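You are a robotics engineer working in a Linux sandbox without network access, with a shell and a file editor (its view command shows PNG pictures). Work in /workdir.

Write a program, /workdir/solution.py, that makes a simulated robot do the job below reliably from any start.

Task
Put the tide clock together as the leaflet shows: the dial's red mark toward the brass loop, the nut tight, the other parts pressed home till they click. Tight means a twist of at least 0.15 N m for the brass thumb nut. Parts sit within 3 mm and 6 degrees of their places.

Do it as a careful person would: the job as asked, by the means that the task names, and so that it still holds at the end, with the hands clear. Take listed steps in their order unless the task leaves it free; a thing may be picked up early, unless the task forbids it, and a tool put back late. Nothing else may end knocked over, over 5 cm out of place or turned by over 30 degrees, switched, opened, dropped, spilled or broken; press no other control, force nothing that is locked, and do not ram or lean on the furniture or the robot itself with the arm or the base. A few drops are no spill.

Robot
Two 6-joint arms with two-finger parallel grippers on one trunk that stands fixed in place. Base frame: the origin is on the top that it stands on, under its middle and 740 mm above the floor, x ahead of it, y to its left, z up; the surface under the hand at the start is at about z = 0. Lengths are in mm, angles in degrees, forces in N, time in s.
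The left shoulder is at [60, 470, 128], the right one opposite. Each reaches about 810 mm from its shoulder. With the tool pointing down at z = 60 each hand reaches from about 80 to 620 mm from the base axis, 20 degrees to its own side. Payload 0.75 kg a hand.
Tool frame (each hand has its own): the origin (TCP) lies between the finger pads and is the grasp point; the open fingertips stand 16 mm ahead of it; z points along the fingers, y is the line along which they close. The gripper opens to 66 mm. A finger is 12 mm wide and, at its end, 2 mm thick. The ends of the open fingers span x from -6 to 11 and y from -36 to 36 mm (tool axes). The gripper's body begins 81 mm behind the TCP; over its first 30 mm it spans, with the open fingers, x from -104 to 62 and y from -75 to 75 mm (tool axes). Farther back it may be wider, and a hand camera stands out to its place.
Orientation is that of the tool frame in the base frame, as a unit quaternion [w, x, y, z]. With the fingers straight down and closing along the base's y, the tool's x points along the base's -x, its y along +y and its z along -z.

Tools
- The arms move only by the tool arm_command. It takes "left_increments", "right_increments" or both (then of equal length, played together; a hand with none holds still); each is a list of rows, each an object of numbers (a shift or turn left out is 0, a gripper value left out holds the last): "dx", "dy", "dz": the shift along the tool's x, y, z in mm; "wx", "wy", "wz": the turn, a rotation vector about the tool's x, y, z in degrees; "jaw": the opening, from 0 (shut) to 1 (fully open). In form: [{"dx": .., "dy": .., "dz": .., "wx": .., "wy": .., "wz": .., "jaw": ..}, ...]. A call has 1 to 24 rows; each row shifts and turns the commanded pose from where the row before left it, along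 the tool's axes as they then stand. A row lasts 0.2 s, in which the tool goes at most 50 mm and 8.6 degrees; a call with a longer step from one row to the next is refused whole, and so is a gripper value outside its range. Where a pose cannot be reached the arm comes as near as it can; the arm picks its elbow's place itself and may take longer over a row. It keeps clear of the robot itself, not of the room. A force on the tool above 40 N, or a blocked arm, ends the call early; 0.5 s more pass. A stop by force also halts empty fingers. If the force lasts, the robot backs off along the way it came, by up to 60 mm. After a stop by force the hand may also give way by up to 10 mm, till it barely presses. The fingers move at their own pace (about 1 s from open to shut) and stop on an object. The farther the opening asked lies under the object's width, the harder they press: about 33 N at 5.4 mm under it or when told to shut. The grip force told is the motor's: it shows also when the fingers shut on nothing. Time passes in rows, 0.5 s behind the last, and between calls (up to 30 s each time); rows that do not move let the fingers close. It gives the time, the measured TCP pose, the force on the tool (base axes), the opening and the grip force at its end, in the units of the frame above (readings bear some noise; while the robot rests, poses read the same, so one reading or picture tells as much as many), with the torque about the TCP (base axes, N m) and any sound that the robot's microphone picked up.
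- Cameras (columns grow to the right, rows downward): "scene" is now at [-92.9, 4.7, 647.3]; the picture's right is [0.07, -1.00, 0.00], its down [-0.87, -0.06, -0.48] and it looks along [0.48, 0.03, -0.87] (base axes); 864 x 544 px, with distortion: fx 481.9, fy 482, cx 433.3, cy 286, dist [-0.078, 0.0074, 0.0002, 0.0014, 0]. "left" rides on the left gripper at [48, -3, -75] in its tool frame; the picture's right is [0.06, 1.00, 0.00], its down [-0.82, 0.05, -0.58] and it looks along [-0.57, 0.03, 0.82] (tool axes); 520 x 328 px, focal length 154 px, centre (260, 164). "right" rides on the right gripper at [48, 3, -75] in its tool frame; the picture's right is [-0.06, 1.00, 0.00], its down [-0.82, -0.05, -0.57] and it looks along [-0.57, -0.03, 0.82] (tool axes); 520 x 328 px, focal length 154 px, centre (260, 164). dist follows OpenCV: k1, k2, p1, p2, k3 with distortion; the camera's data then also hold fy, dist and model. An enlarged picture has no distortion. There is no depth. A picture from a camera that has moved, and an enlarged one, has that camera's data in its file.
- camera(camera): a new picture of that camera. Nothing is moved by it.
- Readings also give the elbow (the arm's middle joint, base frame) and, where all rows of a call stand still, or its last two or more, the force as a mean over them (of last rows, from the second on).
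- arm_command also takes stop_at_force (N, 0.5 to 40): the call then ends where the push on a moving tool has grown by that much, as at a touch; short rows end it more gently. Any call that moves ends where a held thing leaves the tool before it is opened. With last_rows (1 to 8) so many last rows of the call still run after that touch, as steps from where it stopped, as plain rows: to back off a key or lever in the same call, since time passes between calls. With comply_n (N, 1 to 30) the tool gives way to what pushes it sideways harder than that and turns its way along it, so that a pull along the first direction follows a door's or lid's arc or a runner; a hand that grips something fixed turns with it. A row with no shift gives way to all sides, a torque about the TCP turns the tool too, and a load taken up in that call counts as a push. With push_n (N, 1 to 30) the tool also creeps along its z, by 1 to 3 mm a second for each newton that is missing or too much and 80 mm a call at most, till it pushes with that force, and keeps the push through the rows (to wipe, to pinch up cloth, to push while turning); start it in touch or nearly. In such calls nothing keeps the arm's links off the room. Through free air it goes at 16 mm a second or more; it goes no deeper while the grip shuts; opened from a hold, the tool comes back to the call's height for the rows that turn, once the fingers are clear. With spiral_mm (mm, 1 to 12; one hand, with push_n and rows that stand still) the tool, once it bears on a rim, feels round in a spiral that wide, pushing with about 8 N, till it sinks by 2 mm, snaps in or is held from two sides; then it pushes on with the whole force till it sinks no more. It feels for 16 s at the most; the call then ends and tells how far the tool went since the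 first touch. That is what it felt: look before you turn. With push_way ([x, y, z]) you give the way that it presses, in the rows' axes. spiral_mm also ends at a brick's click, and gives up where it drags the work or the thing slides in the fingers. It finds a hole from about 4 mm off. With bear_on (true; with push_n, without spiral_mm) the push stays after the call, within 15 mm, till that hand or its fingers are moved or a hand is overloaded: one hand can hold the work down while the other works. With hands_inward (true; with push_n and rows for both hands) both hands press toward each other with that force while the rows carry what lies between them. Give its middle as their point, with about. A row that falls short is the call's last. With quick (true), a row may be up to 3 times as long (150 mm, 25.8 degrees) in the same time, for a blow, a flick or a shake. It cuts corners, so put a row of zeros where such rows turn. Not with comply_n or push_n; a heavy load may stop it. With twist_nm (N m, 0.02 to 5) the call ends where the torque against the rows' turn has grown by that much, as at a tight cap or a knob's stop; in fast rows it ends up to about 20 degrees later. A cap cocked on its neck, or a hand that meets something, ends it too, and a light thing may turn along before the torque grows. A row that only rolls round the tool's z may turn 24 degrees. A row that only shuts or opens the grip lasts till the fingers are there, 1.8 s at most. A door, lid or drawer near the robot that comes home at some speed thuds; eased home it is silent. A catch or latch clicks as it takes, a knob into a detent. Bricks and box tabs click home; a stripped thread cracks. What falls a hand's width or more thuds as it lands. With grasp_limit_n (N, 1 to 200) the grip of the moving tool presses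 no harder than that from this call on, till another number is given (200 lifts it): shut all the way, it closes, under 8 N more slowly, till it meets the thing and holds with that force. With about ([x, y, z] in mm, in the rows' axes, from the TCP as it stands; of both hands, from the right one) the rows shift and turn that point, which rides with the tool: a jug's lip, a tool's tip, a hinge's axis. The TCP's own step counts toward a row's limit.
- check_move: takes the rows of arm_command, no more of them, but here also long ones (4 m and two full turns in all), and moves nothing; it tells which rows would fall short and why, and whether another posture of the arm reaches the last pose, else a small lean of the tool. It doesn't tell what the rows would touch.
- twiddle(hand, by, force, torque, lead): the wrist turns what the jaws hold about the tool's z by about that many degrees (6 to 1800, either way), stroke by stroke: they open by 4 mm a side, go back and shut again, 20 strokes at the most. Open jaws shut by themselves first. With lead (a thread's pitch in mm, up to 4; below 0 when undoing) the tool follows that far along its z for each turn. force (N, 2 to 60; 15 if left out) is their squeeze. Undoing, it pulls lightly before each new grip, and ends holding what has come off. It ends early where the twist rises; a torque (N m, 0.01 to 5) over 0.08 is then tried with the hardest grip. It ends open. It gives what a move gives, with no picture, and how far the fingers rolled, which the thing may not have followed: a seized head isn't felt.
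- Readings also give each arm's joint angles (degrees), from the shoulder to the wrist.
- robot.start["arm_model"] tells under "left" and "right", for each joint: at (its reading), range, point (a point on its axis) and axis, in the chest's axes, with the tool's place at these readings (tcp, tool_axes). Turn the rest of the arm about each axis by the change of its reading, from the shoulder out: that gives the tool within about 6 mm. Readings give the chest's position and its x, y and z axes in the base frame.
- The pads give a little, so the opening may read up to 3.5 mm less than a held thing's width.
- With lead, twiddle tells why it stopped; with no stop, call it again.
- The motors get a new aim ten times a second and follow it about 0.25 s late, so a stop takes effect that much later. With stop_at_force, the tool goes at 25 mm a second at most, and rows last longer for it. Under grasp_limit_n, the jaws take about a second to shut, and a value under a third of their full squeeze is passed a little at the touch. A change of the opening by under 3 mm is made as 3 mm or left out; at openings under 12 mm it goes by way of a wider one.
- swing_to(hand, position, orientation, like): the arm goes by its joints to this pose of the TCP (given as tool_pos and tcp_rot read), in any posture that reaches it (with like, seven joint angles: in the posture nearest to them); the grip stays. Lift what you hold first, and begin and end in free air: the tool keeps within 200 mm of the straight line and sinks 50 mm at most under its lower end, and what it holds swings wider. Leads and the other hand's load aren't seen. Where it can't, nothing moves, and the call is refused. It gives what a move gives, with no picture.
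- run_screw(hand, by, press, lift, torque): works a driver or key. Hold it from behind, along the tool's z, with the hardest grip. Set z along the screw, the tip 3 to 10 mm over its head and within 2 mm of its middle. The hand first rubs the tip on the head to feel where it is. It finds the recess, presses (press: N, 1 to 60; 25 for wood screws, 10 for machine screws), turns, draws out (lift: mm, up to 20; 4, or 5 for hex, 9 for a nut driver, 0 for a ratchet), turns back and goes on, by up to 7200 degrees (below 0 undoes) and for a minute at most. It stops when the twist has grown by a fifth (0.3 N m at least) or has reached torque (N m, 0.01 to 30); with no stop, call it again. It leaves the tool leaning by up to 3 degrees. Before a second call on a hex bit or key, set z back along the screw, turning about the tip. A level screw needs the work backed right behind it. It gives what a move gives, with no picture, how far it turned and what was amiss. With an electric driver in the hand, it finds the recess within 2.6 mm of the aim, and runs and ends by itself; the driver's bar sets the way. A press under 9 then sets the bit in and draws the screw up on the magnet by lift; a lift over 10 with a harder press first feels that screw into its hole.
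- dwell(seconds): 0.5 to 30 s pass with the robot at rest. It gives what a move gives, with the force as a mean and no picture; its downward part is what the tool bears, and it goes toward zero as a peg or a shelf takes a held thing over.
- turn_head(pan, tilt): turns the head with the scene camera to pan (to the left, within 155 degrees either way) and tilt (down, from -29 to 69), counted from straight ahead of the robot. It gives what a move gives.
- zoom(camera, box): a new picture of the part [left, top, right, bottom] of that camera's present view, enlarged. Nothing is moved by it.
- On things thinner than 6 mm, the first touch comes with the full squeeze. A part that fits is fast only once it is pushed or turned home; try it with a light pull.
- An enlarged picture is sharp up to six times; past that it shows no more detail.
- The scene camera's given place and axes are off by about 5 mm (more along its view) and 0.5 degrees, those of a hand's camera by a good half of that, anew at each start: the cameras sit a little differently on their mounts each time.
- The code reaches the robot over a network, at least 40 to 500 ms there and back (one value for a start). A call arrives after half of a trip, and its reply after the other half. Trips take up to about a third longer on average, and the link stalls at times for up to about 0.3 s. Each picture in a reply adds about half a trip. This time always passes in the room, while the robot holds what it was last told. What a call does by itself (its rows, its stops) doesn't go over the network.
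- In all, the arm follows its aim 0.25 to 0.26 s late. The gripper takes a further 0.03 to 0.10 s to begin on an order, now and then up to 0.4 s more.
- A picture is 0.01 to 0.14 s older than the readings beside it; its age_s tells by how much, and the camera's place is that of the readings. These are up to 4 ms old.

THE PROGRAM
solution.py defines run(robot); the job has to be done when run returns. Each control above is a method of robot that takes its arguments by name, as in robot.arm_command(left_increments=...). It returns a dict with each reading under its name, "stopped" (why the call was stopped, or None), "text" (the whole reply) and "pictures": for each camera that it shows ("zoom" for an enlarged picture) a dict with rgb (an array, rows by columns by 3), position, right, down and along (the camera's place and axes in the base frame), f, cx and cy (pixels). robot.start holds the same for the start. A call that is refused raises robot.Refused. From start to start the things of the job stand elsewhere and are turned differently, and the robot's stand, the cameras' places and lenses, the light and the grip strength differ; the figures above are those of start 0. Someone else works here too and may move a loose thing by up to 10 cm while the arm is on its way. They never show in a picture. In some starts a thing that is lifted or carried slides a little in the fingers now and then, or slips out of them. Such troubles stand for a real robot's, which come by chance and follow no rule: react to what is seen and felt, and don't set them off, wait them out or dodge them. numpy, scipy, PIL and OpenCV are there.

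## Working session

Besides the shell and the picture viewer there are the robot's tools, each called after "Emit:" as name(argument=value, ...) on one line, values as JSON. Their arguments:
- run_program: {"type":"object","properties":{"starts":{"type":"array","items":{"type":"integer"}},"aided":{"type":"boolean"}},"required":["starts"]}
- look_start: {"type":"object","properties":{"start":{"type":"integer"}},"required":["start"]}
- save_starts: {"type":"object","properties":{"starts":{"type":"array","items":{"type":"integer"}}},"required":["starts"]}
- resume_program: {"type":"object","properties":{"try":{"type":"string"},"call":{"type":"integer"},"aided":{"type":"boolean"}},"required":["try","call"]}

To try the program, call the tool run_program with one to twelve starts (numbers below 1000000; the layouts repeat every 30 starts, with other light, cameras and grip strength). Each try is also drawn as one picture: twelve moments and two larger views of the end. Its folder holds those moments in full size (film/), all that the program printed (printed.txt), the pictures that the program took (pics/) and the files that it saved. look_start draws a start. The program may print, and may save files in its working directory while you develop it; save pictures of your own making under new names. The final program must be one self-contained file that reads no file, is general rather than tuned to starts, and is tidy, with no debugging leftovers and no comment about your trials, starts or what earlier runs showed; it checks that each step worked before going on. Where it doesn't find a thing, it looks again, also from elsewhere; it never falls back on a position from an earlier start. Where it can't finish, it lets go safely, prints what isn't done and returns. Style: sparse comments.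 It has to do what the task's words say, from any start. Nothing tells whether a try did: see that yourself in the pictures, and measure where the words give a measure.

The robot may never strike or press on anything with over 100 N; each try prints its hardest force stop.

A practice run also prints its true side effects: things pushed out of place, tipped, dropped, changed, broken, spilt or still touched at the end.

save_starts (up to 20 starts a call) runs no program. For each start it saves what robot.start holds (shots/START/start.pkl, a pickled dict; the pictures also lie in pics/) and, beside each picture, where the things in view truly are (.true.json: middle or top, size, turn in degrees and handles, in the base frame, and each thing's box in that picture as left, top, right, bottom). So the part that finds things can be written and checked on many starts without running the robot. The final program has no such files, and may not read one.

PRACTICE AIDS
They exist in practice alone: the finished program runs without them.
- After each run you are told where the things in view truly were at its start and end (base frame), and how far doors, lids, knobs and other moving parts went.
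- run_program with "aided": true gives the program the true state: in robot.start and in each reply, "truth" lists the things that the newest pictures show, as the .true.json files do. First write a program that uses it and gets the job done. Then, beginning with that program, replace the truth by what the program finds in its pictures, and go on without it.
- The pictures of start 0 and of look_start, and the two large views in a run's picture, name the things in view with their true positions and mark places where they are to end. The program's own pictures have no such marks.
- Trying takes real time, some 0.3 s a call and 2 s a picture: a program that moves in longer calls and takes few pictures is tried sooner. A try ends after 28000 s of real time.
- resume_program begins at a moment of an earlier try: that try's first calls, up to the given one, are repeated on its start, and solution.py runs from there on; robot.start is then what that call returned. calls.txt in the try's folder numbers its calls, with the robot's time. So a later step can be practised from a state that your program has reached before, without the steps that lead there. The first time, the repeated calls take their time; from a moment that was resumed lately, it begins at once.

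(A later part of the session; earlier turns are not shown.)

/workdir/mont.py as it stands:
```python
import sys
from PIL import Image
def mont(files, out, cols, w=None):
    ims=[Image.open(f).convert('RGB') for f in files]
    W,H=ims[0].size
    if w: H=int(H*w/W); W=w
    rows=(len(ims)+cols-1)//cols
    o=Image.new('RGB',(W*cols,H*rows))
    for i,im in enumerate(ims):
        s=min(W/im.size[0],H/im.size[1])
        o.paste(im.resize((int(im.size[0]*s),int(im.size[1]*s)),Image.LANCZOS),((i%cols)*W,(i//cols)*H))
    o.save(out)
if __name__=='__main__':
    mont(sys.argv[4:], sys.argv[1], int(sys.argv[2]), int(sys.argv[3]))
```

```bash
cd /workdir && awk '/===== cell/,/===== movement/' runs/029_start2/printed.txt | cut -c1-185 | head -90
```

```text
===== cell
CHECKPOINT cell call 20
  ## locate case call 21 t 8
    look 15 scene case sup 0.93 mark 0.79 n 364 chi 0 [0.1 0.0 0.0 | -0.0 -0.0 -0.0] at [395.8 106.9   0. ] 65.2  TRUE [396. 102.   0.] 65.0 0
  ## locate cell call 22 t 8
    look 16 scene cell sup 0.91 mark 0.81 n 82 chi 1 [0.0 0.0 -0.1 | -0.0 -0.0 0.0] at [179.8 131.3   6.9] -14.4  TRUE [180. 126.   0.] -14.0 0
  ## bring cell call 23 t 8
    plan cell [180. 131.] -> [350. 128.] cost 1.1 left lean 0 twists [-56, -110] span 520
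  ## pick left cell  call 23 t 8
  ## gauge left call 23 t 8
    look 17 left case sup 0.89 mark 0.95 n 365 chi 5 [5.4 7.3 -2.1 | 3.4 -0.6 -1.4] at [401.2 114.2  -2.1] 63.8  TRUE [396. 102.   0.] 65.0 0
    look 18 left case sup 0.90 mark 1.00 n 347 chi 1 [0.2 -0.4 -0.0 | 0.1 -0.1 -0.0] at [397.2 103.8  -0. ] 65.1  TRUE [396. 102.   0.] 65.0 0
    look 19 left case sup 0.89 mark 0.95 n 314 chi 0 [-0.0 -0.2 0.1 | -0.0 0.0 0.0] at [397.  103.9   0.1] 65.1  TRUE [396. 102.   0.] 65.0 0
    look 20 left cell sup 0.96 mark 0.96 n 81 chi 1 [0.2 1.1 -0.1 | 0.0 0.0 0.0] at [181.4 130.3   6.9] -14.5  TRUE [180. 126.   0.] -14.0 0
    look 21 left cell sup 0.98 mark 1.00 n 81 chi 4 [0.0 0.4 0.2 | -0.0 0.1 0.1] at [181.7 129.8   7.2] -14.5  TRUE [180. 126.   0.] -14.0 0
      step 37 l [0.9 -0.4 -0.1 | -0.2 0.1 0.4] z 20.7 F [0.2 1.1 0.6]
      step 38 l [0.7 2.2 -1.1 | 1.0 0.0 0.1] z 17.7 F [-1.1  1.6  0.5]
      step 39 l [-0.5 0.5 -0.2 | 0.4 0.3 0.4] z 18.6 F [-0.3 -0.3 -2.8]
      step 40 l [-0.0 -0.0 0.3 | 0.4 -0.2 -0.3] z 19.1 F [ 1.1 -0.2 -1.1]
    grasp cell 20.0 [-0.6 -0.6 0.5 | 0.4 -0.2 -0.4]
cell: the fingers missed the cell
  ## locate case call 46 t 65
    look 22 scene case sup 0.92 mark 0.79 n 364 chi 0 [0.0 0.0 0.0 | -0.0 -0.0 0.0] at [397.5 103.9   0. ] 65.0  TRUE [396. 102.   0.] 65.0 0
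  ## locate cell call 47 t 65
    look 23 scene cell sup 0.00 mark 0.00 n 82 chi 0 [0.0 0.0 0.0 | 0.0 0.0 -0.0] at [181.7 129.3   7. ] -14.6 BAD TRUE [129. 123.  -1.] -14.0 78
    look 24 scene cell sup 0.10 mark 0.00 n 82 chi 4 [-11.8 1.0 0.0 | 0.0 0.0 0.4] at [169.9 130.3   7. ] -14.2 BAD TRUE [129. 123.  -1.] -14.0 78
  ## survey scene  cell call 50 t 65
    look 25 scene cell sup 0.93 mark 0.81 n 81 chi 2 [-0.0 1.0 -0.0 | -0.0 -0.0 1.0] at [130.4 125.8   7. ] -14.6  TRUE [129. 123.  -1.] -14.0 78
    look 26 scene cell sup 0.93 mark 0.81 n 81 chi 2 [0.0 0.1 -0.1 | -0.0 -0.0 0.1] at [130.5 125.9   6.9] -14.5  TRUE [129. 123.  -1.] -14.0 78
  ## bring cell call 52 t 65
    plan cell [130. 126.] -> [352. 125.] cost 1.2 left lean 0 twists [-63, -110] span 523
  ## pick left cell  call 52 t 65
    look 27 left cell sup 0.98 mark 1.00 n 81 chi 1 [0.3 0.2 -0.0 | 0.0 -0.0 -0.0] at [130.8 126.2   7. ] -14.6  TRUE [129. 123.  -1.] -14.0 78
    look 28 left cell sup 0.98 mark 1.00 n 81 chi 3 [-0.1 -0.1 0.1 | 0.0 0.1 0.1] at [130.4 125.8   7.1] -14.5  TRUE [129. 123.  -1.] -14.0 78
      step 59 l [0.2 1.0 -0.9 | 0.7 -0.1 -0.1] z 19.9 F [0.1 1.4 1.2]
      step 60 l [0.0 1.0 0.2 | 0.8 0.0 -0.0] z 19.0 F [-1.3  3.1  0.9]
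      step 61 l [0.5 -0.4 0.4 | 0.4 -0.0 -0.0] z 19.2 F [ 0.1  0.  -0.4]
    grasp cell 12.5 [0.5 -0.5 0.5 | 0.4 -0.0 -0.0]
    look 29 left cell sup 0.95 mark 0.96 n 64 chi 0 [-0.0 0.0 0.1 | 0.3 1.1 0.1] at [130.4 126.2  32.7] -14.4  TRUE [129. 123.  25.] -14.0 78
    held True [0.1 0.0 -0.1 | -0.0 1.1 -0.1] w 12.5
  ## insert left cell call 64 t 86
  ## approach left cell call 64 t 86
    look 30 left case sup 0.83 mark 1.00 n 221 chi 1 [0.4 -0.1 0.1 | 0.0 -0.1 -0.0] at [397.9 103.7   0.1] 64.9  TRUE [396. 102.   0.] 65.0 0
    look 31 left cell sup 0.98 mark 1.00 n 61 chi 6 [-0.3 0.1 -0.9 | -0.2 0.1 0.3] at [350.1 123.   79.5] 64.7  TRUE [348. 121.  71.] 64.0 97
    held True [0.0 0.0 0.8 | -0.0 0.3 -0.2] w 12.5
    look 32 left case sup 0.78 mark 0.97 n 153 chi 0 [-0.0 0.1 -0.0 | 0.0 -0.0 0.0] at [397.7 103.8  -0. ] 64.9  TRUE [396. 102.   0.] 65.0 0
    look 33 left cell sup 0.13 mark 0.04 n 62 chi 15 [0.5 -0.4 -0.0 | -0.3 -0.1 1.1] at [353.5 124.1  37.5] 66.1 BAD TRUE [350. 123.  17.] 65.0 96
    look 34 left cell sup 0.20 mark 0.00 n 59 chi 15 [1.7 -2.8 5.9 | -6.3 2.5 11.6] at [354.6 121.6  43.4] 75.6 BAD TRUE [350. 123.  17.] 65.0 96
    held False [0.0 0.0 0.0 | 0.0 0.0 0.0] w 8.3
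cell: the case or the cell can't be made out
    >> 74 arm_command stopped in row 1 (left hand): the held thing left the tool; the commanded pose is now the measured one
cell: stopped in row 1 (left hand): the held thing left the tool; the commanded pose is now the measured one
  ## locate case call 78 t 107
    look 35 scene case sup 0.88 mark 0.81 n 364 chi 0 [-0.1 0.0 -0.0 | -0.0 0.0 0.0] at [397.6 103.8  -0. ] 65.0  TRUE [396. 102.   0.] 65.0 0
  ## locate cell call 79 t 107
  ## survey scene  cell call 80 t 107
    look 36 scene cell sup 0.23 mark 0.27 n 82 chi 1 [-1.4 1.4 -0.0 | 0.0 0.0 -4.3] at [574.5  -2.1   7. ] 95.7 BAD TRUE [350. 123.  17.] 65.0 96
    look 37 scene cell sup 0.25 mark 0.27 n 81 chi 2 [-0.3 1.1 -0.0 | 0.0 0.0 -6.2] at [ 603.  -166.8    7. ] -0.6 BAD TRUE [350. 123.  17.] 65.0 96
    look 38 scene cell sup 0.24 mark 0.12 n 82 chi 0 [1.4 1.2 0.0 | -0.0 -0.0 0.4] at [578.  -23.3   7. ] -115.2 BAD TRUE [350. 123.  17.] 65.0 96
    look 39 scene cell sup 0.49 mark 0.77 n 82 chi 3 [-0.4 0.6 0.3 | 6.5 -3.9 3.7] at [343.4 126.8  39.8] 48.6 BAD TRUE [350. 123.  17.] 65.0 96
    look 40 scene cell sup 0.23 mark 0.19 n 82 chi 1 [-0.9 1.2 -0.0 | 0.0 0.0 -4.0] at [571.1 -14.6   7. ] 118.3 BAD TRUE [350. 123.  17.] 65.0 96
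    look 41 scene cell sup 0.93 mark 0.85 n 72 chi 2 [1.1 0.5 -2.1 | 1.8 -0.8 -2.1] at [353.  125.7  23.9] 64.6  TRUE [350. 123.  17.] 65.0 96
    look 42 scene cell sup 0.89 mark 0.81 n 72 chi 1 [1.5 0.4 -2.0 | 0.7 -0.4 0.4] at [354.5 126.1  22. ] 65.1  TRUE [350. 123.  17.] 65.0 96
  ## bring cell call 87 t 107
    plan cell [354. 126.] -> [352. 125.] cost 0.6 left lean 0 twists [63, 68] span 501
  ## pick left cell  call 87 t 107
    look 43 left cell sup 0.89 mark 0.73 n 81 chi 6 [-2.7 -1.0 4.0 | -0.2 0.2 -0.4] at [351.7 125.1  26. ] 64.7  TRUE [350. 123.  17.] 65.0 96
    look 44 left cell sup 0.86 mark 0.65 n 81 chi 2 [0.0 -0.0 0.4 | 0.1 0.0 -0.0] at [351.7 125.3  26.2] 64.7  TRUE [350. 123.  17.] 65.0 96
      step 94 l [-1.3 -0.3 0.4 | -0.0 0.3 0.2] z 48.3 F [-1.1  1.   0.3]
      step 95 l [-0.1 -0.1 -1.2 | 0.2 0.1 -0.0] z 44.7 F [-0.6  1.3  1.2]
      step 96 l [-0.2 0.3 -0.6 | 0.5 0.3 -0.0] z 41.5 F [-1.6  2.  -0.1]
      step 97 l [0.2 -0.7 1.3 | 0.4 0.3 -0.0] z 40.4 F [-1.   0.5  1.3]
      step 98 l [-0.5 -0.5 -0.1 | 0.5 0.6 0.1] z 37.7 F [-0.8 -0.1  0.6]
      step 99 l [0.0 0.2 0.1 | 0.7 0.4 0.0] z 37.8 F [ 0.7 -1.1  0.3]
    grasp cell 12.5 [0.4 0.5 0.2 | 0.8 0.3 0.0]
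    look 45 left cell sup 0.87 mark 0.77 n 60 chi 1 [0.1 0.3 -0.0 | 0.1 -0.0 -0.4] at [349.6 127.1  41.2] 64.3  TRUE [348. 125.  33.] 65.0 97
    held True [0.3 -0.0 0.0 | 0.0 0.1 0.4] w 12.5
  ## insert left cell call 102 t 136
  ## approach left cell call 102 t 136
    look 46 left case sup 0.92 mark 1.00 n 245 chi 0 [-0.1 -0.2 -0.0 | -0.0 0.0 -0.1] at [397.5 103.6  -0. ] 64.8  TRUE [396. 102.   0.] 65.0 0
    look 47 left cell sup 0.87 mark 0.73 n 60 chi 4 [0.2 -0.1 -0.1 | 0.1 -0.1 0.5] at [350.4 123.6  80.2] 65.0  TRUE [349. 122.  71.] 66.0 106
    held True [0.0 0.2 0.0 | -0.1 0.0 -0.5] w 12.5
    look 48 left case sup 0.89 mark 1.00 n 167 chi 1 [0.2 0.0 0.1 | -0.0 -0.0 0.0] at [397.8 103.7   0.1] 64.9  TRUE [396. 102.   0.] 65.0 0
    look 49 left cell sup 0.95 mark 0.92 n 60 chi 2 [-0.1 0.1 0.2 | 0.1 0.0 -0.3] at [352.1 123.4  38.5] 64.7  TRUE [350. 121.  29.] 65.0 106
    held True [0.1 -0.1 -0.1 | 0.1 0.1 0.3] w 12.5
      step 111 l [0.5 -0.5 1.0 | -0.3 -0.2 0.2] z 33.6 F [-0.1 -0.6  0.4]
      step 112 l [0.4 1.0 0.6 | 0.1 -0.0 -0.0] z 33.2 F [ 0.4 -0.6  1. ]
      step 113 l [0.1 1.1 0.6 | 0.1 -0.0 -0.0] z 33.2 F [-1.1  2.1 -0.8]
      step 114 l [0.0 -0.6 0.6 | -0.3 -0.0 0.1] z 33.2 F [-0.5  0.3  0.6]
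      step 115 l [0.4 -0.6 2.3 | -0.3 -0.2 0.1] z 33.0 F [ 1.  -0.5  1.6]
```

```bash
cd /workdir && sed -n 34,48p runs/029_start2/calls.txt | cut -c1-260; python3 mont.py v/a.png 3 520 runs/029_start15/L0{38,40,41,43}.jpg runs/029_start2/L0{21,33}.jpg; ls runs/029_start2/pics | head -30
```

```text
34 47.0 s arm_command
35 47.3 s zoom
36 49.3 s arm_command
37 50.7 s arm_command
38 52.1 s arm_command
39 53.6 s arm_command
40 55.0 s arm_command
41 56.5 s arm_command
42 57.9 s arm_command
43 60.0 s arm_command
44 63.2 s arm_command
45 64.8 s arm_command
46 65.1 s camera
47 65.6 s zoom
48 66.1 s zoom
000_left.json
000_left.png
000_right.json
000_right.png
000_scene.json
000_scene.png
004_zoom.json
004_zoom.png
005_zoom.json
005_zoom.png
007_scene.json
007_scene.png
008_zoom.json
008_zoom.png
009_zoom.json
009_zoom.png
010_zoom.json
010_zoom.png
011_zoom.json
011_zoom.png
013_zoom.json
013_zoom.png
014_zoom.json
014_zoom.png
015_zoom.json
015_zoom.png
016_zoom.json
016_zoom.png
017_zoom.json
017_zoom.png
```

View /workdir/v/a.png

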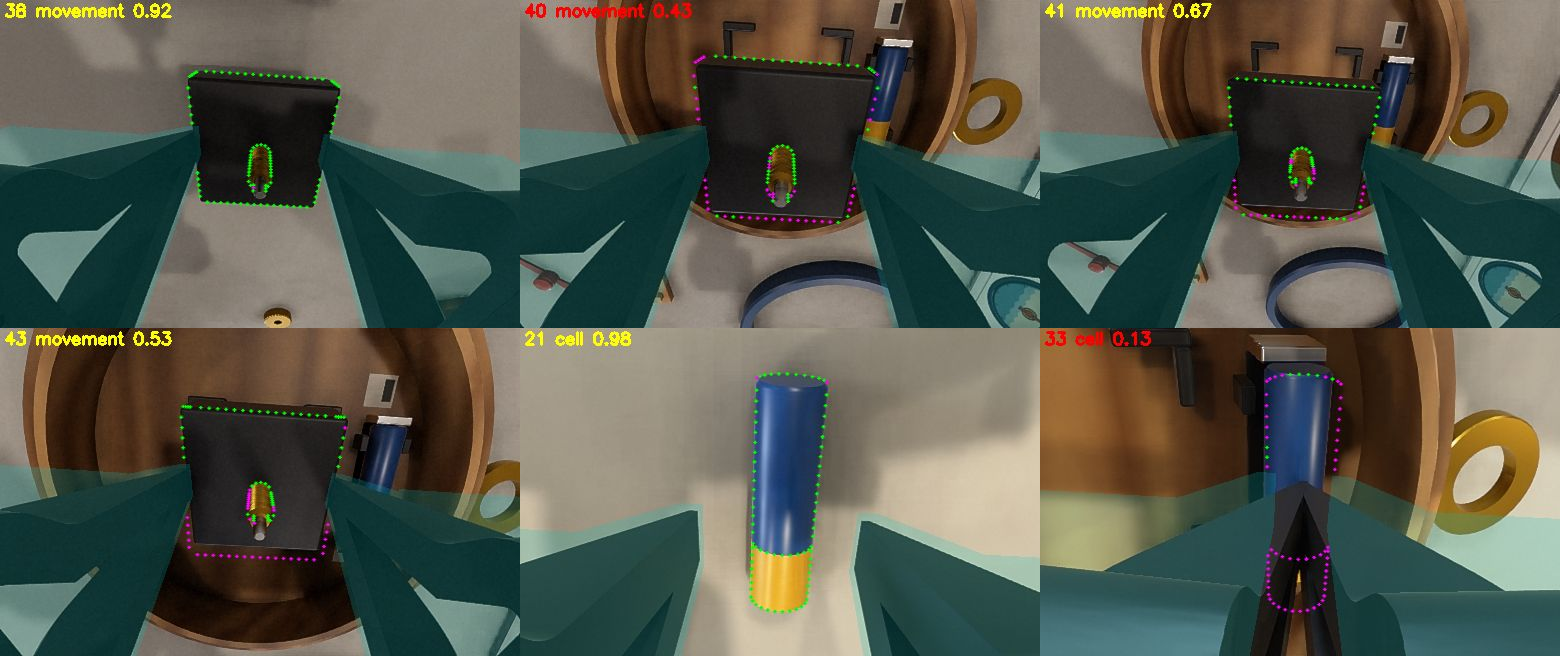

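```bash
cd /workdir && cat > solution.py <<'EOF'
def show(r, tag):
    t = [x for x in r.get("truth") or [] if x["name"] == "clock cell"]
    print(tag, r.get("time_s"), r.get("left_tool_pos"), r.get("left_grip_width"), r.get("left_grasp_force"), [(x["centre"], x["yaw"], x["tilt"]) for x in t])
def run(robot):
    print(robot.start["text"])
    show(robot.start, "start")
    for i in range(3):
        show(robot.camera(camera="left"), "cam")
        show(robot.dwell(seconds=0.5), "dwell")
EOF
```

```text
(no output)
```

Emit:
resume_program(try="029_start2", call=41, aided=true)

```text
start 2: the program ran to its end; ended at 62 s after 6 calls; force stops 0; side effects: none; picture: runs/030_start2/film.png
truly, at the start (base frame, mm): tide clock case middle [382.0, 108.0, 21.0], turned 65.0 degrees; tide dial middle [505.0, 340.0, 6.0], turned -77.0 degrees; clock cell middle [180.0, 126.0, 7.0], turned -14.0 degrees; clock movement middle [181.0, -7.0, 23.0], turned 127.0 degrees; brass thumb nut middle [144.0, 243.0, 4.0], turned 0.0 degrees; red clock hand middle [171.0, -200.0, 6.0], turned -89.0 degrees; blue clock rim middle [396.0, -141.0, 9.0], turned -88.0 degrees; cell cradle middle [255.0, -115.0, 7.0], turned -90.0 degrees; leaflet middle [635.0, -15.0, 133.0], turned -90.0 degrees; white sleeve middle [360.0, -390.0, 11.0], turned -90.0 degrees
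truly, at the end (base frame, mm): tide clock case middle [382.0, 108.0, 21.0], turned 65.0 degrees; tide dial middle [505.0, 340.0, 6.0], turned -77.0 degrees; clock cell middle [129.0, 123.0, 7.0], turned -14.0 degrees; clock movement middle [181.0, -7.0, 23.0], turned 127.0 degrees; brass thumb nut middle [144.0, 243.0, 4.0], turned 0.0 degrees; red clock hand middle [171.0, -200.0, 6.0], turned -89.0 degrees; blue clock rim middle [396.0, -141.0, 9.0], turned -88.0 degrees; cell cradle middle [255.0, -115.0, 7.0], turned -90.0 degrees; grounds tray middle [260.0, -409.0, 19.0], turned -180.0 degrees; white sleeve middle [360.0, -390.0, 11.0], turned -90.0 degrees; cone burr middle [370.0, -470.0, 13.0], turned -90.0 degrees; green hopper middle [455.0, -375.0, 25.0], turned -90.0 degrees; ring burr middle [460.0, -470.0, 10.0], turned -90.0 degrees; table mill box middle [420.0, -590.0, 95.0], turned -90.0 degrees
time_s: 56.5
left_tool_pos: [190.0, 131.8, 18.8]
left_tcp_rot: [0.011, 0.148, 0.988, 0.028]
left_force: [0.8, 0.3, -1.2]
left_mean force: [0.37, -0.57, -0.67]
left_ft_torque: [0.05, 0.02, -0.02]
left_grip_width: 0.0
left_grasp_force: 22.0
left_joint angles: [70.4, 14.7, 0.0, 113.3, -3.2, 54.3, 55.3]
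left_elbow: [104.9, 344.1, 403.0]
right_tool_pos: [197.8, -304.6, 280.2]
right_tcp_rot: [0.005, -0.001, 1.0, 0.009]
right_force: [-0.5, 0.2, -0.3]
right_mean force: [0.28, 0.56, 0.32]
right_ft_torque: [-0.03, 0.01, -0.01]
right_grip_width: 66.0
right_grasp_force: 0.0
right_joint angles: [50.0, -27.0, 0.0, 106.0, 0.2, 99.9, 49.8]
right_elbow: [5.9, -533.8, 422.0]
left joints allow a turn about the tool's z of: [230.0, -120.0]
chest position: [0.0, 0.0, 127.9]
chest axes: [[1.0, 0.0, 0.0], [0.0, 1.0, 0.0], [0.0, 0.0, 1.0]]
head pan, tilt: [8.0, 62.1]
start 56.5 [190.0, 131.8, 18.8] 0.0 22.0 [([129.0, 123.0, 7.0], -14.0, 78)]
cam None None None None [([129.0, 123.0, 7.0], -14.0, 78)]
dwell 58.2 [189.9, 131.7, 18.9] 0.0 21.4 [([129.0, 123.0, 7.0], -14.0, 78)]
cam None None None None [([129.0, 123.0, 7.0], -14.0, 78)]
dwell 59.9 [189.8, 131.6, 19.0] 0.0 21.8 [([129.0, 123.0, 7.0], -14.0, 78)]
cam None None None None [([129.0, 123.0, 7.0], -14.0, 78)]
dwell 61.5 [189.8, 131.5, 19.1] 0.0 22.1 [([129.0, 123.0, 7.0], -14.0, 78)]
```

```bash
cd /workdir && for s in 2 3 10 15; do echo "--- $s"; awk '/===== nut/,/===== hand/' runs/029_start$s/printed.txt | grep -E "roll|look .* nut" | awk '/roll/{ if ($3>0) printf "%s:%s ", $3, $7; else printf "\n" } /look/{ printf "[nut z %s true %s] ", $(NF-7), $(NF-2)}'; echo; done
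```

```text
--- 2
[nut z 0.1] true 0.]] [nut z ] true 0.]] [nut z -0.3] true 0.]] [nut z 26.2] true 26.]] [nut z 69.8] true 70.]] [nut z 62.9] true 63.]] 272:0.063 
4:0.041 4:0.028 [nut z 47.7] true 48.]] 323:0.087 
4:0.068 4:0.052 [nut z 46.3] true 46.]] 323:0.059 
4:0.037 4:0.033 [nut z 45.3] true 45.]] 323:0.095 
4:0.038 4:0.015 [nut z ] true 44.]] 323:0.064 
4:0.036 4:0.054 [nut z 42.7] true 43.]] 322:0.107 
4:0.020 4:0.024 [nut z 41.7] true 42.]] 25:0.081 10:0.105 10:0.054 10:0.079 10:0.029 10:0.083 10:0.068 10:0.074 10:0.038 10:0.078 10:0.086 10:0.062 10:0.044 10:0.081 10:0.104 10:0.068 10:0.117 10:0.069 10:0.066 10:0.041 10:0.101 10:0.072 10:0.063 10:0.026 10:0.046 10:0.094 10:0.175 4:0.256 4:0.316 
--- 3
[nut z ] true 0.]] [nut z -0.1] true 0.]] [nut z 0.2] true 0.]] [nut z 23.6] true 23.]] [nut z 74.2] true 73.]] [nut z 67.5] true 66.]] 279:0.078 
4:0.020 4:0.039 [nut z 47.6] true 48.]] 323:0.075 
4:0.020 4:0.039 [nut z 46.6] true 46.]] 323:0.062 
4:0.012 4:0.001 [nut z 45.4] true 45.]] 323:0.040 
4:0.040 4:0.051 [nut z 44.3] true 44.]] 323:0.071 
4:0.040 4:0.060 [nut z 43.2] true 43.]] 323:0.080 
4:-0.001 4:0.040 [nut z 42.1] true 42.]] 120:0.062 10:0.059 10:0.031 10:0.069 10:0.041 10:0.071 10:0.041 10:0.033 10:0.044 10:0.074 10:0.054 10:0.084 10:0.002 10:0.092 10:0.082 10:0.104 10:0.191 4:0.240 4:0.291 
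--- 10
[nut z ] true 0.]] [nut z -0.5] true 0.]] [nut z -0.4] true 0.]] [nut z 27.9] true 27.]] [nut z 68.2] true 67.]] [nut z 63.5] true 63.]] 281:0.071 
4:0.020 4:0.019 [nut z 47.7] true 48.]] 
4:0.031 4:0.040 [nut z 47.7] true 48.]] 323:0.071 
4:0.051 4:0.030 [nut z 46.7] true 46.]] 324:0.028 
4:0.080 4:0.010 [nut z 45.5] true 45.]] 323:0.028 
4:0.030 4:0.040 [nut z 44.3] true 44.]] 324:0.019 
4:0.020 4:0.010 [nut z 43.3] true 43.]] 324:0.060 
4:0.060 4:0.030 [nut z 42.3] true 42.]] 133:0.039 10:0.050 10:0.119 10:0.100 10:0.060 10:0.060 10:0.060 10:0.020 10:0.071 10:0.049 10:0.071 10:0.019 10:0.061 10:0.021 10:0.080 10:0.200 4:0.209 4:0.270 4:0.339 
--- 15
[nut z ] true 0.]] [nut z -0.2] true 0.]] [nut z 0.2] true 0.]] [nut z 24.4] true 24.]] [nut z 69.5] true 69.]] [nut z 67.4] true 66.]] 283:0.024 
4:0.040 4:0.010 [nut z 47.6] true 48.]] 325:0.064 
4:0.021 4:-0.002 [nut z 46.3] true 46.]] 325:0.056 
4:0.040 4:0.020 [nut z 45.1] true 45.]] 326:0.022 
4:0.001 4:0.039 [nut z ] true 44.]] 325:0.029 
4:0.022 4:0.029 [nut z ] true 43.]] 326:0.063 
4:0.062 4:0.010 [nut z 41.8] true 42.]] 34:0.068 10:0.062 10:0.021 10:0.030 10:0.029 10:0.009 10:0.049 10:0.059 10:0.040 10:0.041 10:0.101 10:0.051 10:0.062 10:0.081 10:0.050 10:0.111 10:0.080 10:0.041 10:0.061 10:0.019 10:0.020 10:0.041 10:0.038 10:0.119 4:0.113 4:0.135 4:0.207 4:0.247 4:0.354 
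```

```bash
cd /workdir && awk '/===== hand/,/===== rim/' runs/029_start15/printed.txt | cut -c1-175 | sed -n 16,75p; echo; awk '/===== hand/,/===== rim/' runs/029_start2/printed.txt | cut -c1-175 | sed -n 48,125p
```

```text
      step 524 l [-0.2 1.9 -2.4 | -0.1 -0.0 0.1] z 16.4 F [ 0.7 -5.4 -0.6]
      step 525 l [-0.1 0.6 -2.5 | -0.4 0.0 0.1] z 16.3 F [ 0.1 -1.7 -1.3]
      step 526 l [0.1 0.5 -0.7 | -0.7 -0.0 0.1] z 18.1 F [ 0.8 -4.4 -1.3]
    grasp hand 13.9 [0.2 0.8 0.4 | -0.7 -0.1 0.1]
    look 129 left hand sup 0.89 mark 0.89 n 76 chi 7 [0.7 -0.7 -1.2 | -1.3 -1.3 0.3] at [117.5 -64.4  20.8] 39.9  TRUE [114. -67.  22.] 40.0 1
    held True [-1.0 0.1 1.1 | -0.2 -1.8 -0.3] w 13.9
  ## insert left hand call 529 t 676
  ## approach left hand call 529 t 676
    look 130 left dial sup 0.93 mark 0.89 n 113 chi 1 [-0.0 0.1 0.0 | 0.0 -0.0 -0.0] at [332.1  96.9  28.9] -95.1  TRUE [329.  95.  29.] -95.0 0
    look 131 left case sup 1.00 mark -1.00 n 42 chi 1 [-0.1 0.1 -0.1 | 0.0 0.0 -0.0] at [332.2  96.5  -0.2] -94.9  TRUE [329.  94.   0.] -95.0 0
    look 132 left hand sup 0.20 mark 0.20 n 76 chi 0 [0.1 0.0 0.0 | 0.2 0.2 0.1] at [330.9  97.2  73.8] -94.7 BAD TRUE [329.  95.  75.] -84.0 2
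    look 133 left hand sup 0.62 mark 0.62 n 84 chi 23 [3.5 0.8 -8.1 | 3.8 1.9 10.6] at [334.4  98.   65.6] -84.1  TRUE [329.  95.  75.] -84.0 2
    held True [3.2 -1.1 8.2 | 3.8 -2.2 -10.6] w 13.9
    look 134 left dial sup 0.97 mark 1.00 n 116 chi 1 [-0.1 -0.2 -0.0 | -0.0 -0.0 0.1] at [332.   96.6  28.9] -95.1  TRUE [329.  95.  29.] -95.0 0
    look 135 left case sup 1.00 mark -1.00 n 38 chi 0 [-0.1 0.0 -0.1 | 0.0 0.0 -0.0] at [332.1  96.4  -0.1] -94.9  TRUE [329.  94.   0.] -95.0 0
    look 136 left hand sup 0.41 mark 0.41 n 85 chi 2 [-0.4 0.2 -0.5 | -0.1 -0.3 -0.0] at [329.8  97.1  66.3] -95.2 BAD TRUE [324.  96.  75.] -95.0 5
    look 137 left hand sup 0.74 mark 0.74 n 77 chi 8 [-4.8 0.7 5.9 | -3.2 -0.9 -0.3] at [325.4  97.6  72.7] -95.4  TRUE [324.  96.  75.] -95.0 5
    held True [-4.5 1.0 -6.1 | -2.9 1.7 0.2] w 13.9
      step 541 l [0.8 2.2 -0.8 | -0.1 -0.6 0.4] z 59.5 F [-2.5  3.   0. ]
      step 542 l [0.2 -0.2 -0.4 | -0.7 -0.7 0.1] z 59.9 F [-0.5 -0.6 -0.4]
      step 543 l [-0.8 -0.3 1.5 | -0.5 -0.3 0.1] z 58.9 F [0.3 1.9 1. ]
      step 544 l [-0.9 0.1 -0.3 | -0.3 -0.1 -0.0] z 56.1 F [-1.8  1.8  0.3]
      step 545 l [-0.1 -0.5 0.9 | -0.4 -0.2 -0.1] z 54.5 F [-1.1  1.3  0.8]
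      step 546 l [-0.8 -0.6 1.3 | -0.2 0.0 -0.2] z 53.3 F [ 0.6 -0.2  2.1]
      step 547 l [-1.9 -0.2 -0.9 | 0.0 0.4 -0.0] z 49.9 F [-1.2  0.7  0.1]
      step 548 l [-1.4 -0.0 -0.2 | 0.2 0.5 -0.0] z 48.1 F [-0.9  0.6  0.7]
  ## release left hand call 548 t 701
  ## withdraw left hand call 550 t 703
    look 138 left case sup 1.00 mark -1.00 n 61 chi 3 [-0.4 0.2 -0.5 | -0.0 -0.0 -0.0] at [331.8  96.6  -0.6] -94.9  TRUE [329.  94.   0.] -95.0 0
    look 139 left hand sup 0.70 mark 0.70 n 92 chi 8 [1.2 -0.5 0.4 | -0.2 -0.1 3.8] at [331.4  96.8  50.7] -91.1  TRUE [329.  94.  52.] -91.0 0
  ## locate case call 559 t 717
    look 140 scene case sup 0.94 mark 0.94 n 126 chi 4 [0.5 -0.1 0.0 | -0.0 -0.0 -1.2] at [332.3  96.4  -0. ] -94.9  TRUE [329.  94.   0.] -95.0 0
  ## bring hand call 560 t 717
    plan hand [332.  97.] -> [332.  97.] cost 0.4 left lean 0 twists [-56, -52] span 489
  ## pick left hand  call 560 t 717
    look 141 left hand sup 0.83 mark 0.83 n 92 chi 2 [0.3 -0.2 0.5 | 0.1 0.3 0.1] at [332.1  96.6  51.2] -91.1  TRUE [329.  94.  52.] -91.0 0
    look 142 left hand sup 0.79 mark 0.79 n 92 chi 4 [0.3 -0.0 0.1 | -0.0 0.3 0.1] at [332.3  96.7  51.1] -91.0  TRUE [329.  94.  52.] -91.0 0
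      step 567 l [-0.1 0.3 0.7 | 0.1 0.1 -0.2] z 83.5 F [-0.4 -0.6  0.6]
      step 568 l [1.5 -1.2 0.8 | -0.3 -0.1 -0.2] z 81.9 F [ 0.  -0.6  1. ]
      step 569 l [-1.0 0.4 -0.6 | 0.3 0.7 0.0] z 78.7 F [-1.2  1.1 -0.3]
      step 570 l [1.1 -0.5 0.6 | 0.2 0.4 -0.1] z 76.9 F [-1.3 -0.6  1.3]
      step 571 l [-0.5 0.8 -0.6 | 0.9 0.8 0.0] z 73.8 F [-1.1  1.4  0.8]
      step 572 l [1.3 -0.0 -0.6 | 0.9 0.6 -0.1] z 70.8 F [0.6 0.1 0.3]
      step 573 l [-0.3 1.9 1.0 | 1.2 1.0 -0.1] z 70.8 F [-0.5  1.   0.1]
      step 574 l [0.0 1.3 -0.3 | 0.1 0.3 -0.1] z 69.5 F [ 3.8 -3.4 -0.7]
      step 575 l [0.3 0.8 -0.2 | -0.0 0.1 0.1] z 69.7 F [ 0.2  0.  -1.5]
      step 576 l [0.4 0.6 0.1 | -0.0 0.1 0.1] z 69.9 F [ 0.4 -0.8 -1.6]
      step 577 l [0.5 0.2 -0.3 | -0.3 0.0 0.1] z 69.6 F [ 1.2 -1.3 -0.2]
    grasp hand 13.9 [-1.4 0.9 0.4 | 0.2 0.4 -0.0]
    look 143 left hand sup 0.83 mark 0.83 n 78 chi 10 [-0.3 -0.1 0.5 | -0.1 -0.7 -2.5] at [331.3  98.5  66.1] -93.6  TRUE [328.  96.  67.] -93.0 0
    held True [0.3 -0.1 -0.5 | -0.0 -0.7 2.4] w 13.9
  ## insert left hand call 580 t 743
  ## approach left hand call 580 t 743
    look 144 left dial sup 0.98 mark 1.00 n 103 chi 5 [-0.6 0.7 -0.1 | 0.1 0.1 -0.1] at [331.5  97.5  28.8] -95.2  TRUE [329.  95.  29.] -95.0 0
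    look 145 left case sup 0.90 mark -1.00 n 42 chi 1 [0.0 0.1 -0.1 | 0.0 -0.0 -0.1] at [332.   96.8  -0.1] -95.0  TRUE [329.  95.   0.] -95.0 0
    look 146 left hand sup 0.78 mark 0.78 n 77 chi 3 [0.1 -0.0 -0.1 | -0.1 1.2 0.1] at [332.8  95.2  71.5] -94.9  TRUE [330.  94.  72.] -95.0 0
    held True [-0.0 -0.0 0.1 | 0.1 1.2 -0.1] w 13.9
    look 147 left dial sup 0.96 mark 1.00 n 96 chi 2 [0.0 0.3 0.1 | 0.0 0.0 0.0] at [331.9  97.4  28.9] -95.2  TRUE [329.  95.  29.] -95.0 0
    look 148 left case sup 0.92 mark -1.00 n 37 chi 0 [0.0 0.1 0.0 | 0.0 -0.0 -0.0] at [332.1  97.1  -0. ] -95.0  TRUE [329.  95.   0.] -95.0 0
    look 149 left hand sup 0.85 mark 0.85 n 78 chi 1 [0.2 -0.0 -0.1 | -0.1 -1.0 -0.2] at [334.2  97.8  66.6] -95.0  TRUE [331.  96.  67.] -95.0 1

    look 125 left hand sup 0.89 mark 0.89 n 76 chi 7 [0.1 -0.2 -1.4 | -1.7 0.4 -0.8] at [142.4   3.7  21.3] -15.0  TRUE [141.   2.  23.] -15.0 1
    held True [-0.2 0.1 1.3 | -0.1 -1.8 0.8] w 14.0
  ## insert left hand call 453 t 635
  ## approach left hand call 453 t 635
    look 126 left dial sup 0.95 mark 1.00 n 111 chi 1 [0.3 -0.1 0.0 | 0.0 0.0 0.1] at [393.9 110.7  28.8] 65.2  TRUE [391. 108.  29.] 65.0 0
    look 127 left case sup 1.00 mark -1.00 n 45 chi 1 [0.0 0.0 -0.1 | 0.0 -0.0 -0.0] at [394.2 110.4  -0.2] 65.0  TRUE [392. 108.   0.] 65.0 0
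    look 128 left hand sup 0.71 mark 0.71 n 76 chi 6 [0.4 -0.1 -0.7 | 0.1 -0.2 -0.0] at [391.8 109.2  71.8] 65.1  TRUE [389. 107.  73.] 65.0 2
    held True [-0.5 0.0 0.7 | -0.1 -0.1 0.0] w 14.0
    look 129 left dial sup 0.96 mark 1.00 n 116 chi 2 [-0.2 0.2 0.1 | 0.0 0.0 -0.1] at [393.6 110.9  28.9] 65.1  TRUE [391. 108.  29.] 65.0 0
    look 130 left case sup 1.00 mark -1.00 n 42 chi 0 [-0.0 0.0 -0.0 | 0.0 -0.0 0.0] at [394.  110.6  -0.1] 64.9  TRUE [392. 108.   0.] 65.0 0
    look 131 left hand sup 0.74 mark 0.74 n 76 chi 4 [0.4 -0.2 -0.7 | 0.0 -0.1 0.0] at [395.2 108.8  65.8] 64.9  TRUE [392. 106.  68.] 65.0 2
    held True [-0.5 0.0 0.6 | -0.1 -0.1 -0.0] w 14.0
      step 462 l [0.8 0.4 0.2 | 0.2 -0.2 0.1] z 60.3 F [ 1.8 -0.6  1.2]
      step 463 l [-0.9 1.0 0.1 | 0.5 0.1 -0.1] z 60.3 F [-1.5  1.7 -0.2]
      step 464 l [-0.8 0.7 0.3 | 0.4 -0.0 -0.1] z 60.5 F [-2.4  2.4  0.4]
      step 465 l [-0.2 -0.1 0.3 | 0.2 -0.1 -0.0] z 60.4 F [-1.3  2.1 -0.4]
      step 466 l [0.1 -0.3 -0.3 | 0.2 -0.0 -0.0] z 57.6 F [-1.6  2.9  0.5]
      step 467 l [0.1 -0.7 -0.5 | 0.4 0.1 -0.0] z 54.6 F [-1.8  1.6  0.5]
      step 468 l [0.3 -1.1 2.2 | 0.3 0.2 -0.1] z 54.3 F [0.5 0.5 1.6]
      step 469 l [1.1 -0.8 1.7 | 0.3 0.3 0.1] z 53.5 F [0.3 0.7 3.3]
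      step 470 l [1.2 -0.8 2.5 | 0.3 0.3 0.1] z 53.5 F [-1.   1.1  2.8]
      step 471 l [1.1 -0.4 -0.4 | 0.6 0.6 0.1] z 50.7 F [ 1.7 -1.6  1.7]
      step 472 l [1.0 -0.6 0.9 | 0.9 0.7 0.1] z 49.1 F [-0.6  1.3  2.9]
      step 473 l [1.0 -0.6 0.8 | 0.9 0.7 0.1] z 49.0 F [ 1.  -0.8  2.8]
      step 474 l [0.9 -0.5 0.8 | 1.0 0.7 -0.0] z 49.0 F [ 1.7 -0.2  1. ]
      step 475 l [0.5 -0.4 1.1 | 1.0 0.9 -0.1] z 49.3 F [-0.5  1.3  0.7]
      step 476 l [0.5 -0.4 1.0 | 1.0 1.0 -0.1] z 49.2 F [-0.9  1.4  1.4]
      step 477 l [0.5 -0.4 1.0 | 1.2 1.0 -0.1] z 49.2 F [ 0.7 -0.2  2.9]
      step 478 l [0.8 -1.0 0.7 | 0.3 0.3 0.2] z 48.9 F [ 3.3 -2.9  2.8]
      step 479 l [-0.1 0.2 0.7 | -0.1 -0.1 0.0] z 70.1 F [-1.1  1.5  7.3] load 5
      step 480 l [0.2 0.4 0.4 | -0.1 -0.1 0.0] z 69.8 F [-1.3  1.6 13. ] load 10
  ## release left hand call 480 t 672
  ## withdraw left hand call 482 t 674
    look 132 left case sup 1.00 mark -1.00 n 66 chi 0 [-0.6 0.2 -0.1 | 0.0 -0.0 -0.0] at [393.4 110.8  -0.2] 64.9  TRUE [392. 108.   0.] 65.0 0
    look 133 left hand sup 0.67 mark 0.67 n 92 chi 6 [0.7 -0.4 -1.2 | 0.1 0.0 0.5] at [394.9 110.   49. ] 65.6  TRUE [391. 108.  52.] 66.0 0
  ## locate case call 490 t 686
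    look 134 scene case sup 0.90 mark 0.81 n 132 chi 0 [0.0 0.1 0.0 | 0.0 -0.0 -0.0] at [393.5 110.9  -0.1] 65.0  TRUE [392. 108.   0.] 65.0 0
  ## press hand call 491 t 686
    look 135 left dial sup 0.99 mark 1.00 n 155 chi 1 [0.1 0.2 0.2 | 0.0 0.0 -0.1] at [393.2 111.3  29. ] 65.1  TRUE [391. 108.  29.] 65.0 0
    look 136 left case sup 1.00 mark -1.00 n 63 chi 0 [0.0 0.0 -0.0 | 0.0 -0.0 0.0] at [393.6 110.9  -0.1] 64.9  TRUE [392. 108.   0.] 65.0 0
    look 137 left hand sup 0.64 mark 0.64 n 92 chi 5 [0.2 -0.1 -0.7 | 0.2 0.4 0.1] at [395.2 110.   48.4] 65.7  TRUE [391. 108.  52.] 66.0 0
      step 497 l [-0.1 -0.6 0.5 | -0.1 -0.1 -0.0] z 79.6 F [ 0.6 -0.2  1.1]
      step 498 l [0.0 -0.6 2.4 | -0.1 -0.1 0.1] z 79.5 F [-0.7  0.7  3.8]
      step 499 l [0.1 -0.5 3.9 | -0.1 -0.1 -0.0] z 79.5 F [-2.8  1.8  8.1]
      step 500 l [0.2 -0.9 4.8 | -0.1 -0.1 -0.0] z 79.4 F [-1.4  1.5  8.5]
      step 501 l [0.0 0.1 0.6 | 0.0 -0.0 0.0] z 79.3 F [ 1.1  0.1 11.7] load 6
    >> 502 arm_command heard: snap
      step 502 l [-0.3 0.2 -0.3 | 0.0 -0.0 0.0] z 78.3 F [ 1.   0.6 14.9] load 10
  ## withdraw left hand call 504 t 707
    look 138 left case sup 1.00 mark -1.00 n 64 chi 1 [-0.1 -0.1 -0.2 | -0.0 0.0 -0.0] at [393.5 110.8  -0.3] 64.9  TRUE [392. 108.   0.] 65.0 0
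    look 139 left hand sup 0.62 mark 0.62 n 92 chi 5 [-0.5 0.5 -0.1 | -0.0 -0.0 0.0] at [394.7 110.5  50.1] 65.7  TRUE [391. 108.  51.] 66.0 0
  ## locate case call 510 t 716
    look 140 scene case sup 0.90 mark 0.79 n 132 chi 0 [-0.0 -0.0 0.0 | -0.0 -0.0 0.0] at [393.5 110.9  -0.1] 65.0  TRUE [392. 108.   0.] 65.0 0
  DONE hand miss [ 1.66 -0.04  0.01  0.71] call 511 t 716 real 766
===== rim
```

```bash
cd /workdir && python3 mont.py v/a.png 3 620 runs/029_start2/L{125,131,133,137}.jpg runs/029_start15/L{132,133,137,139,149}.jpg
```

```text
(no output)
```

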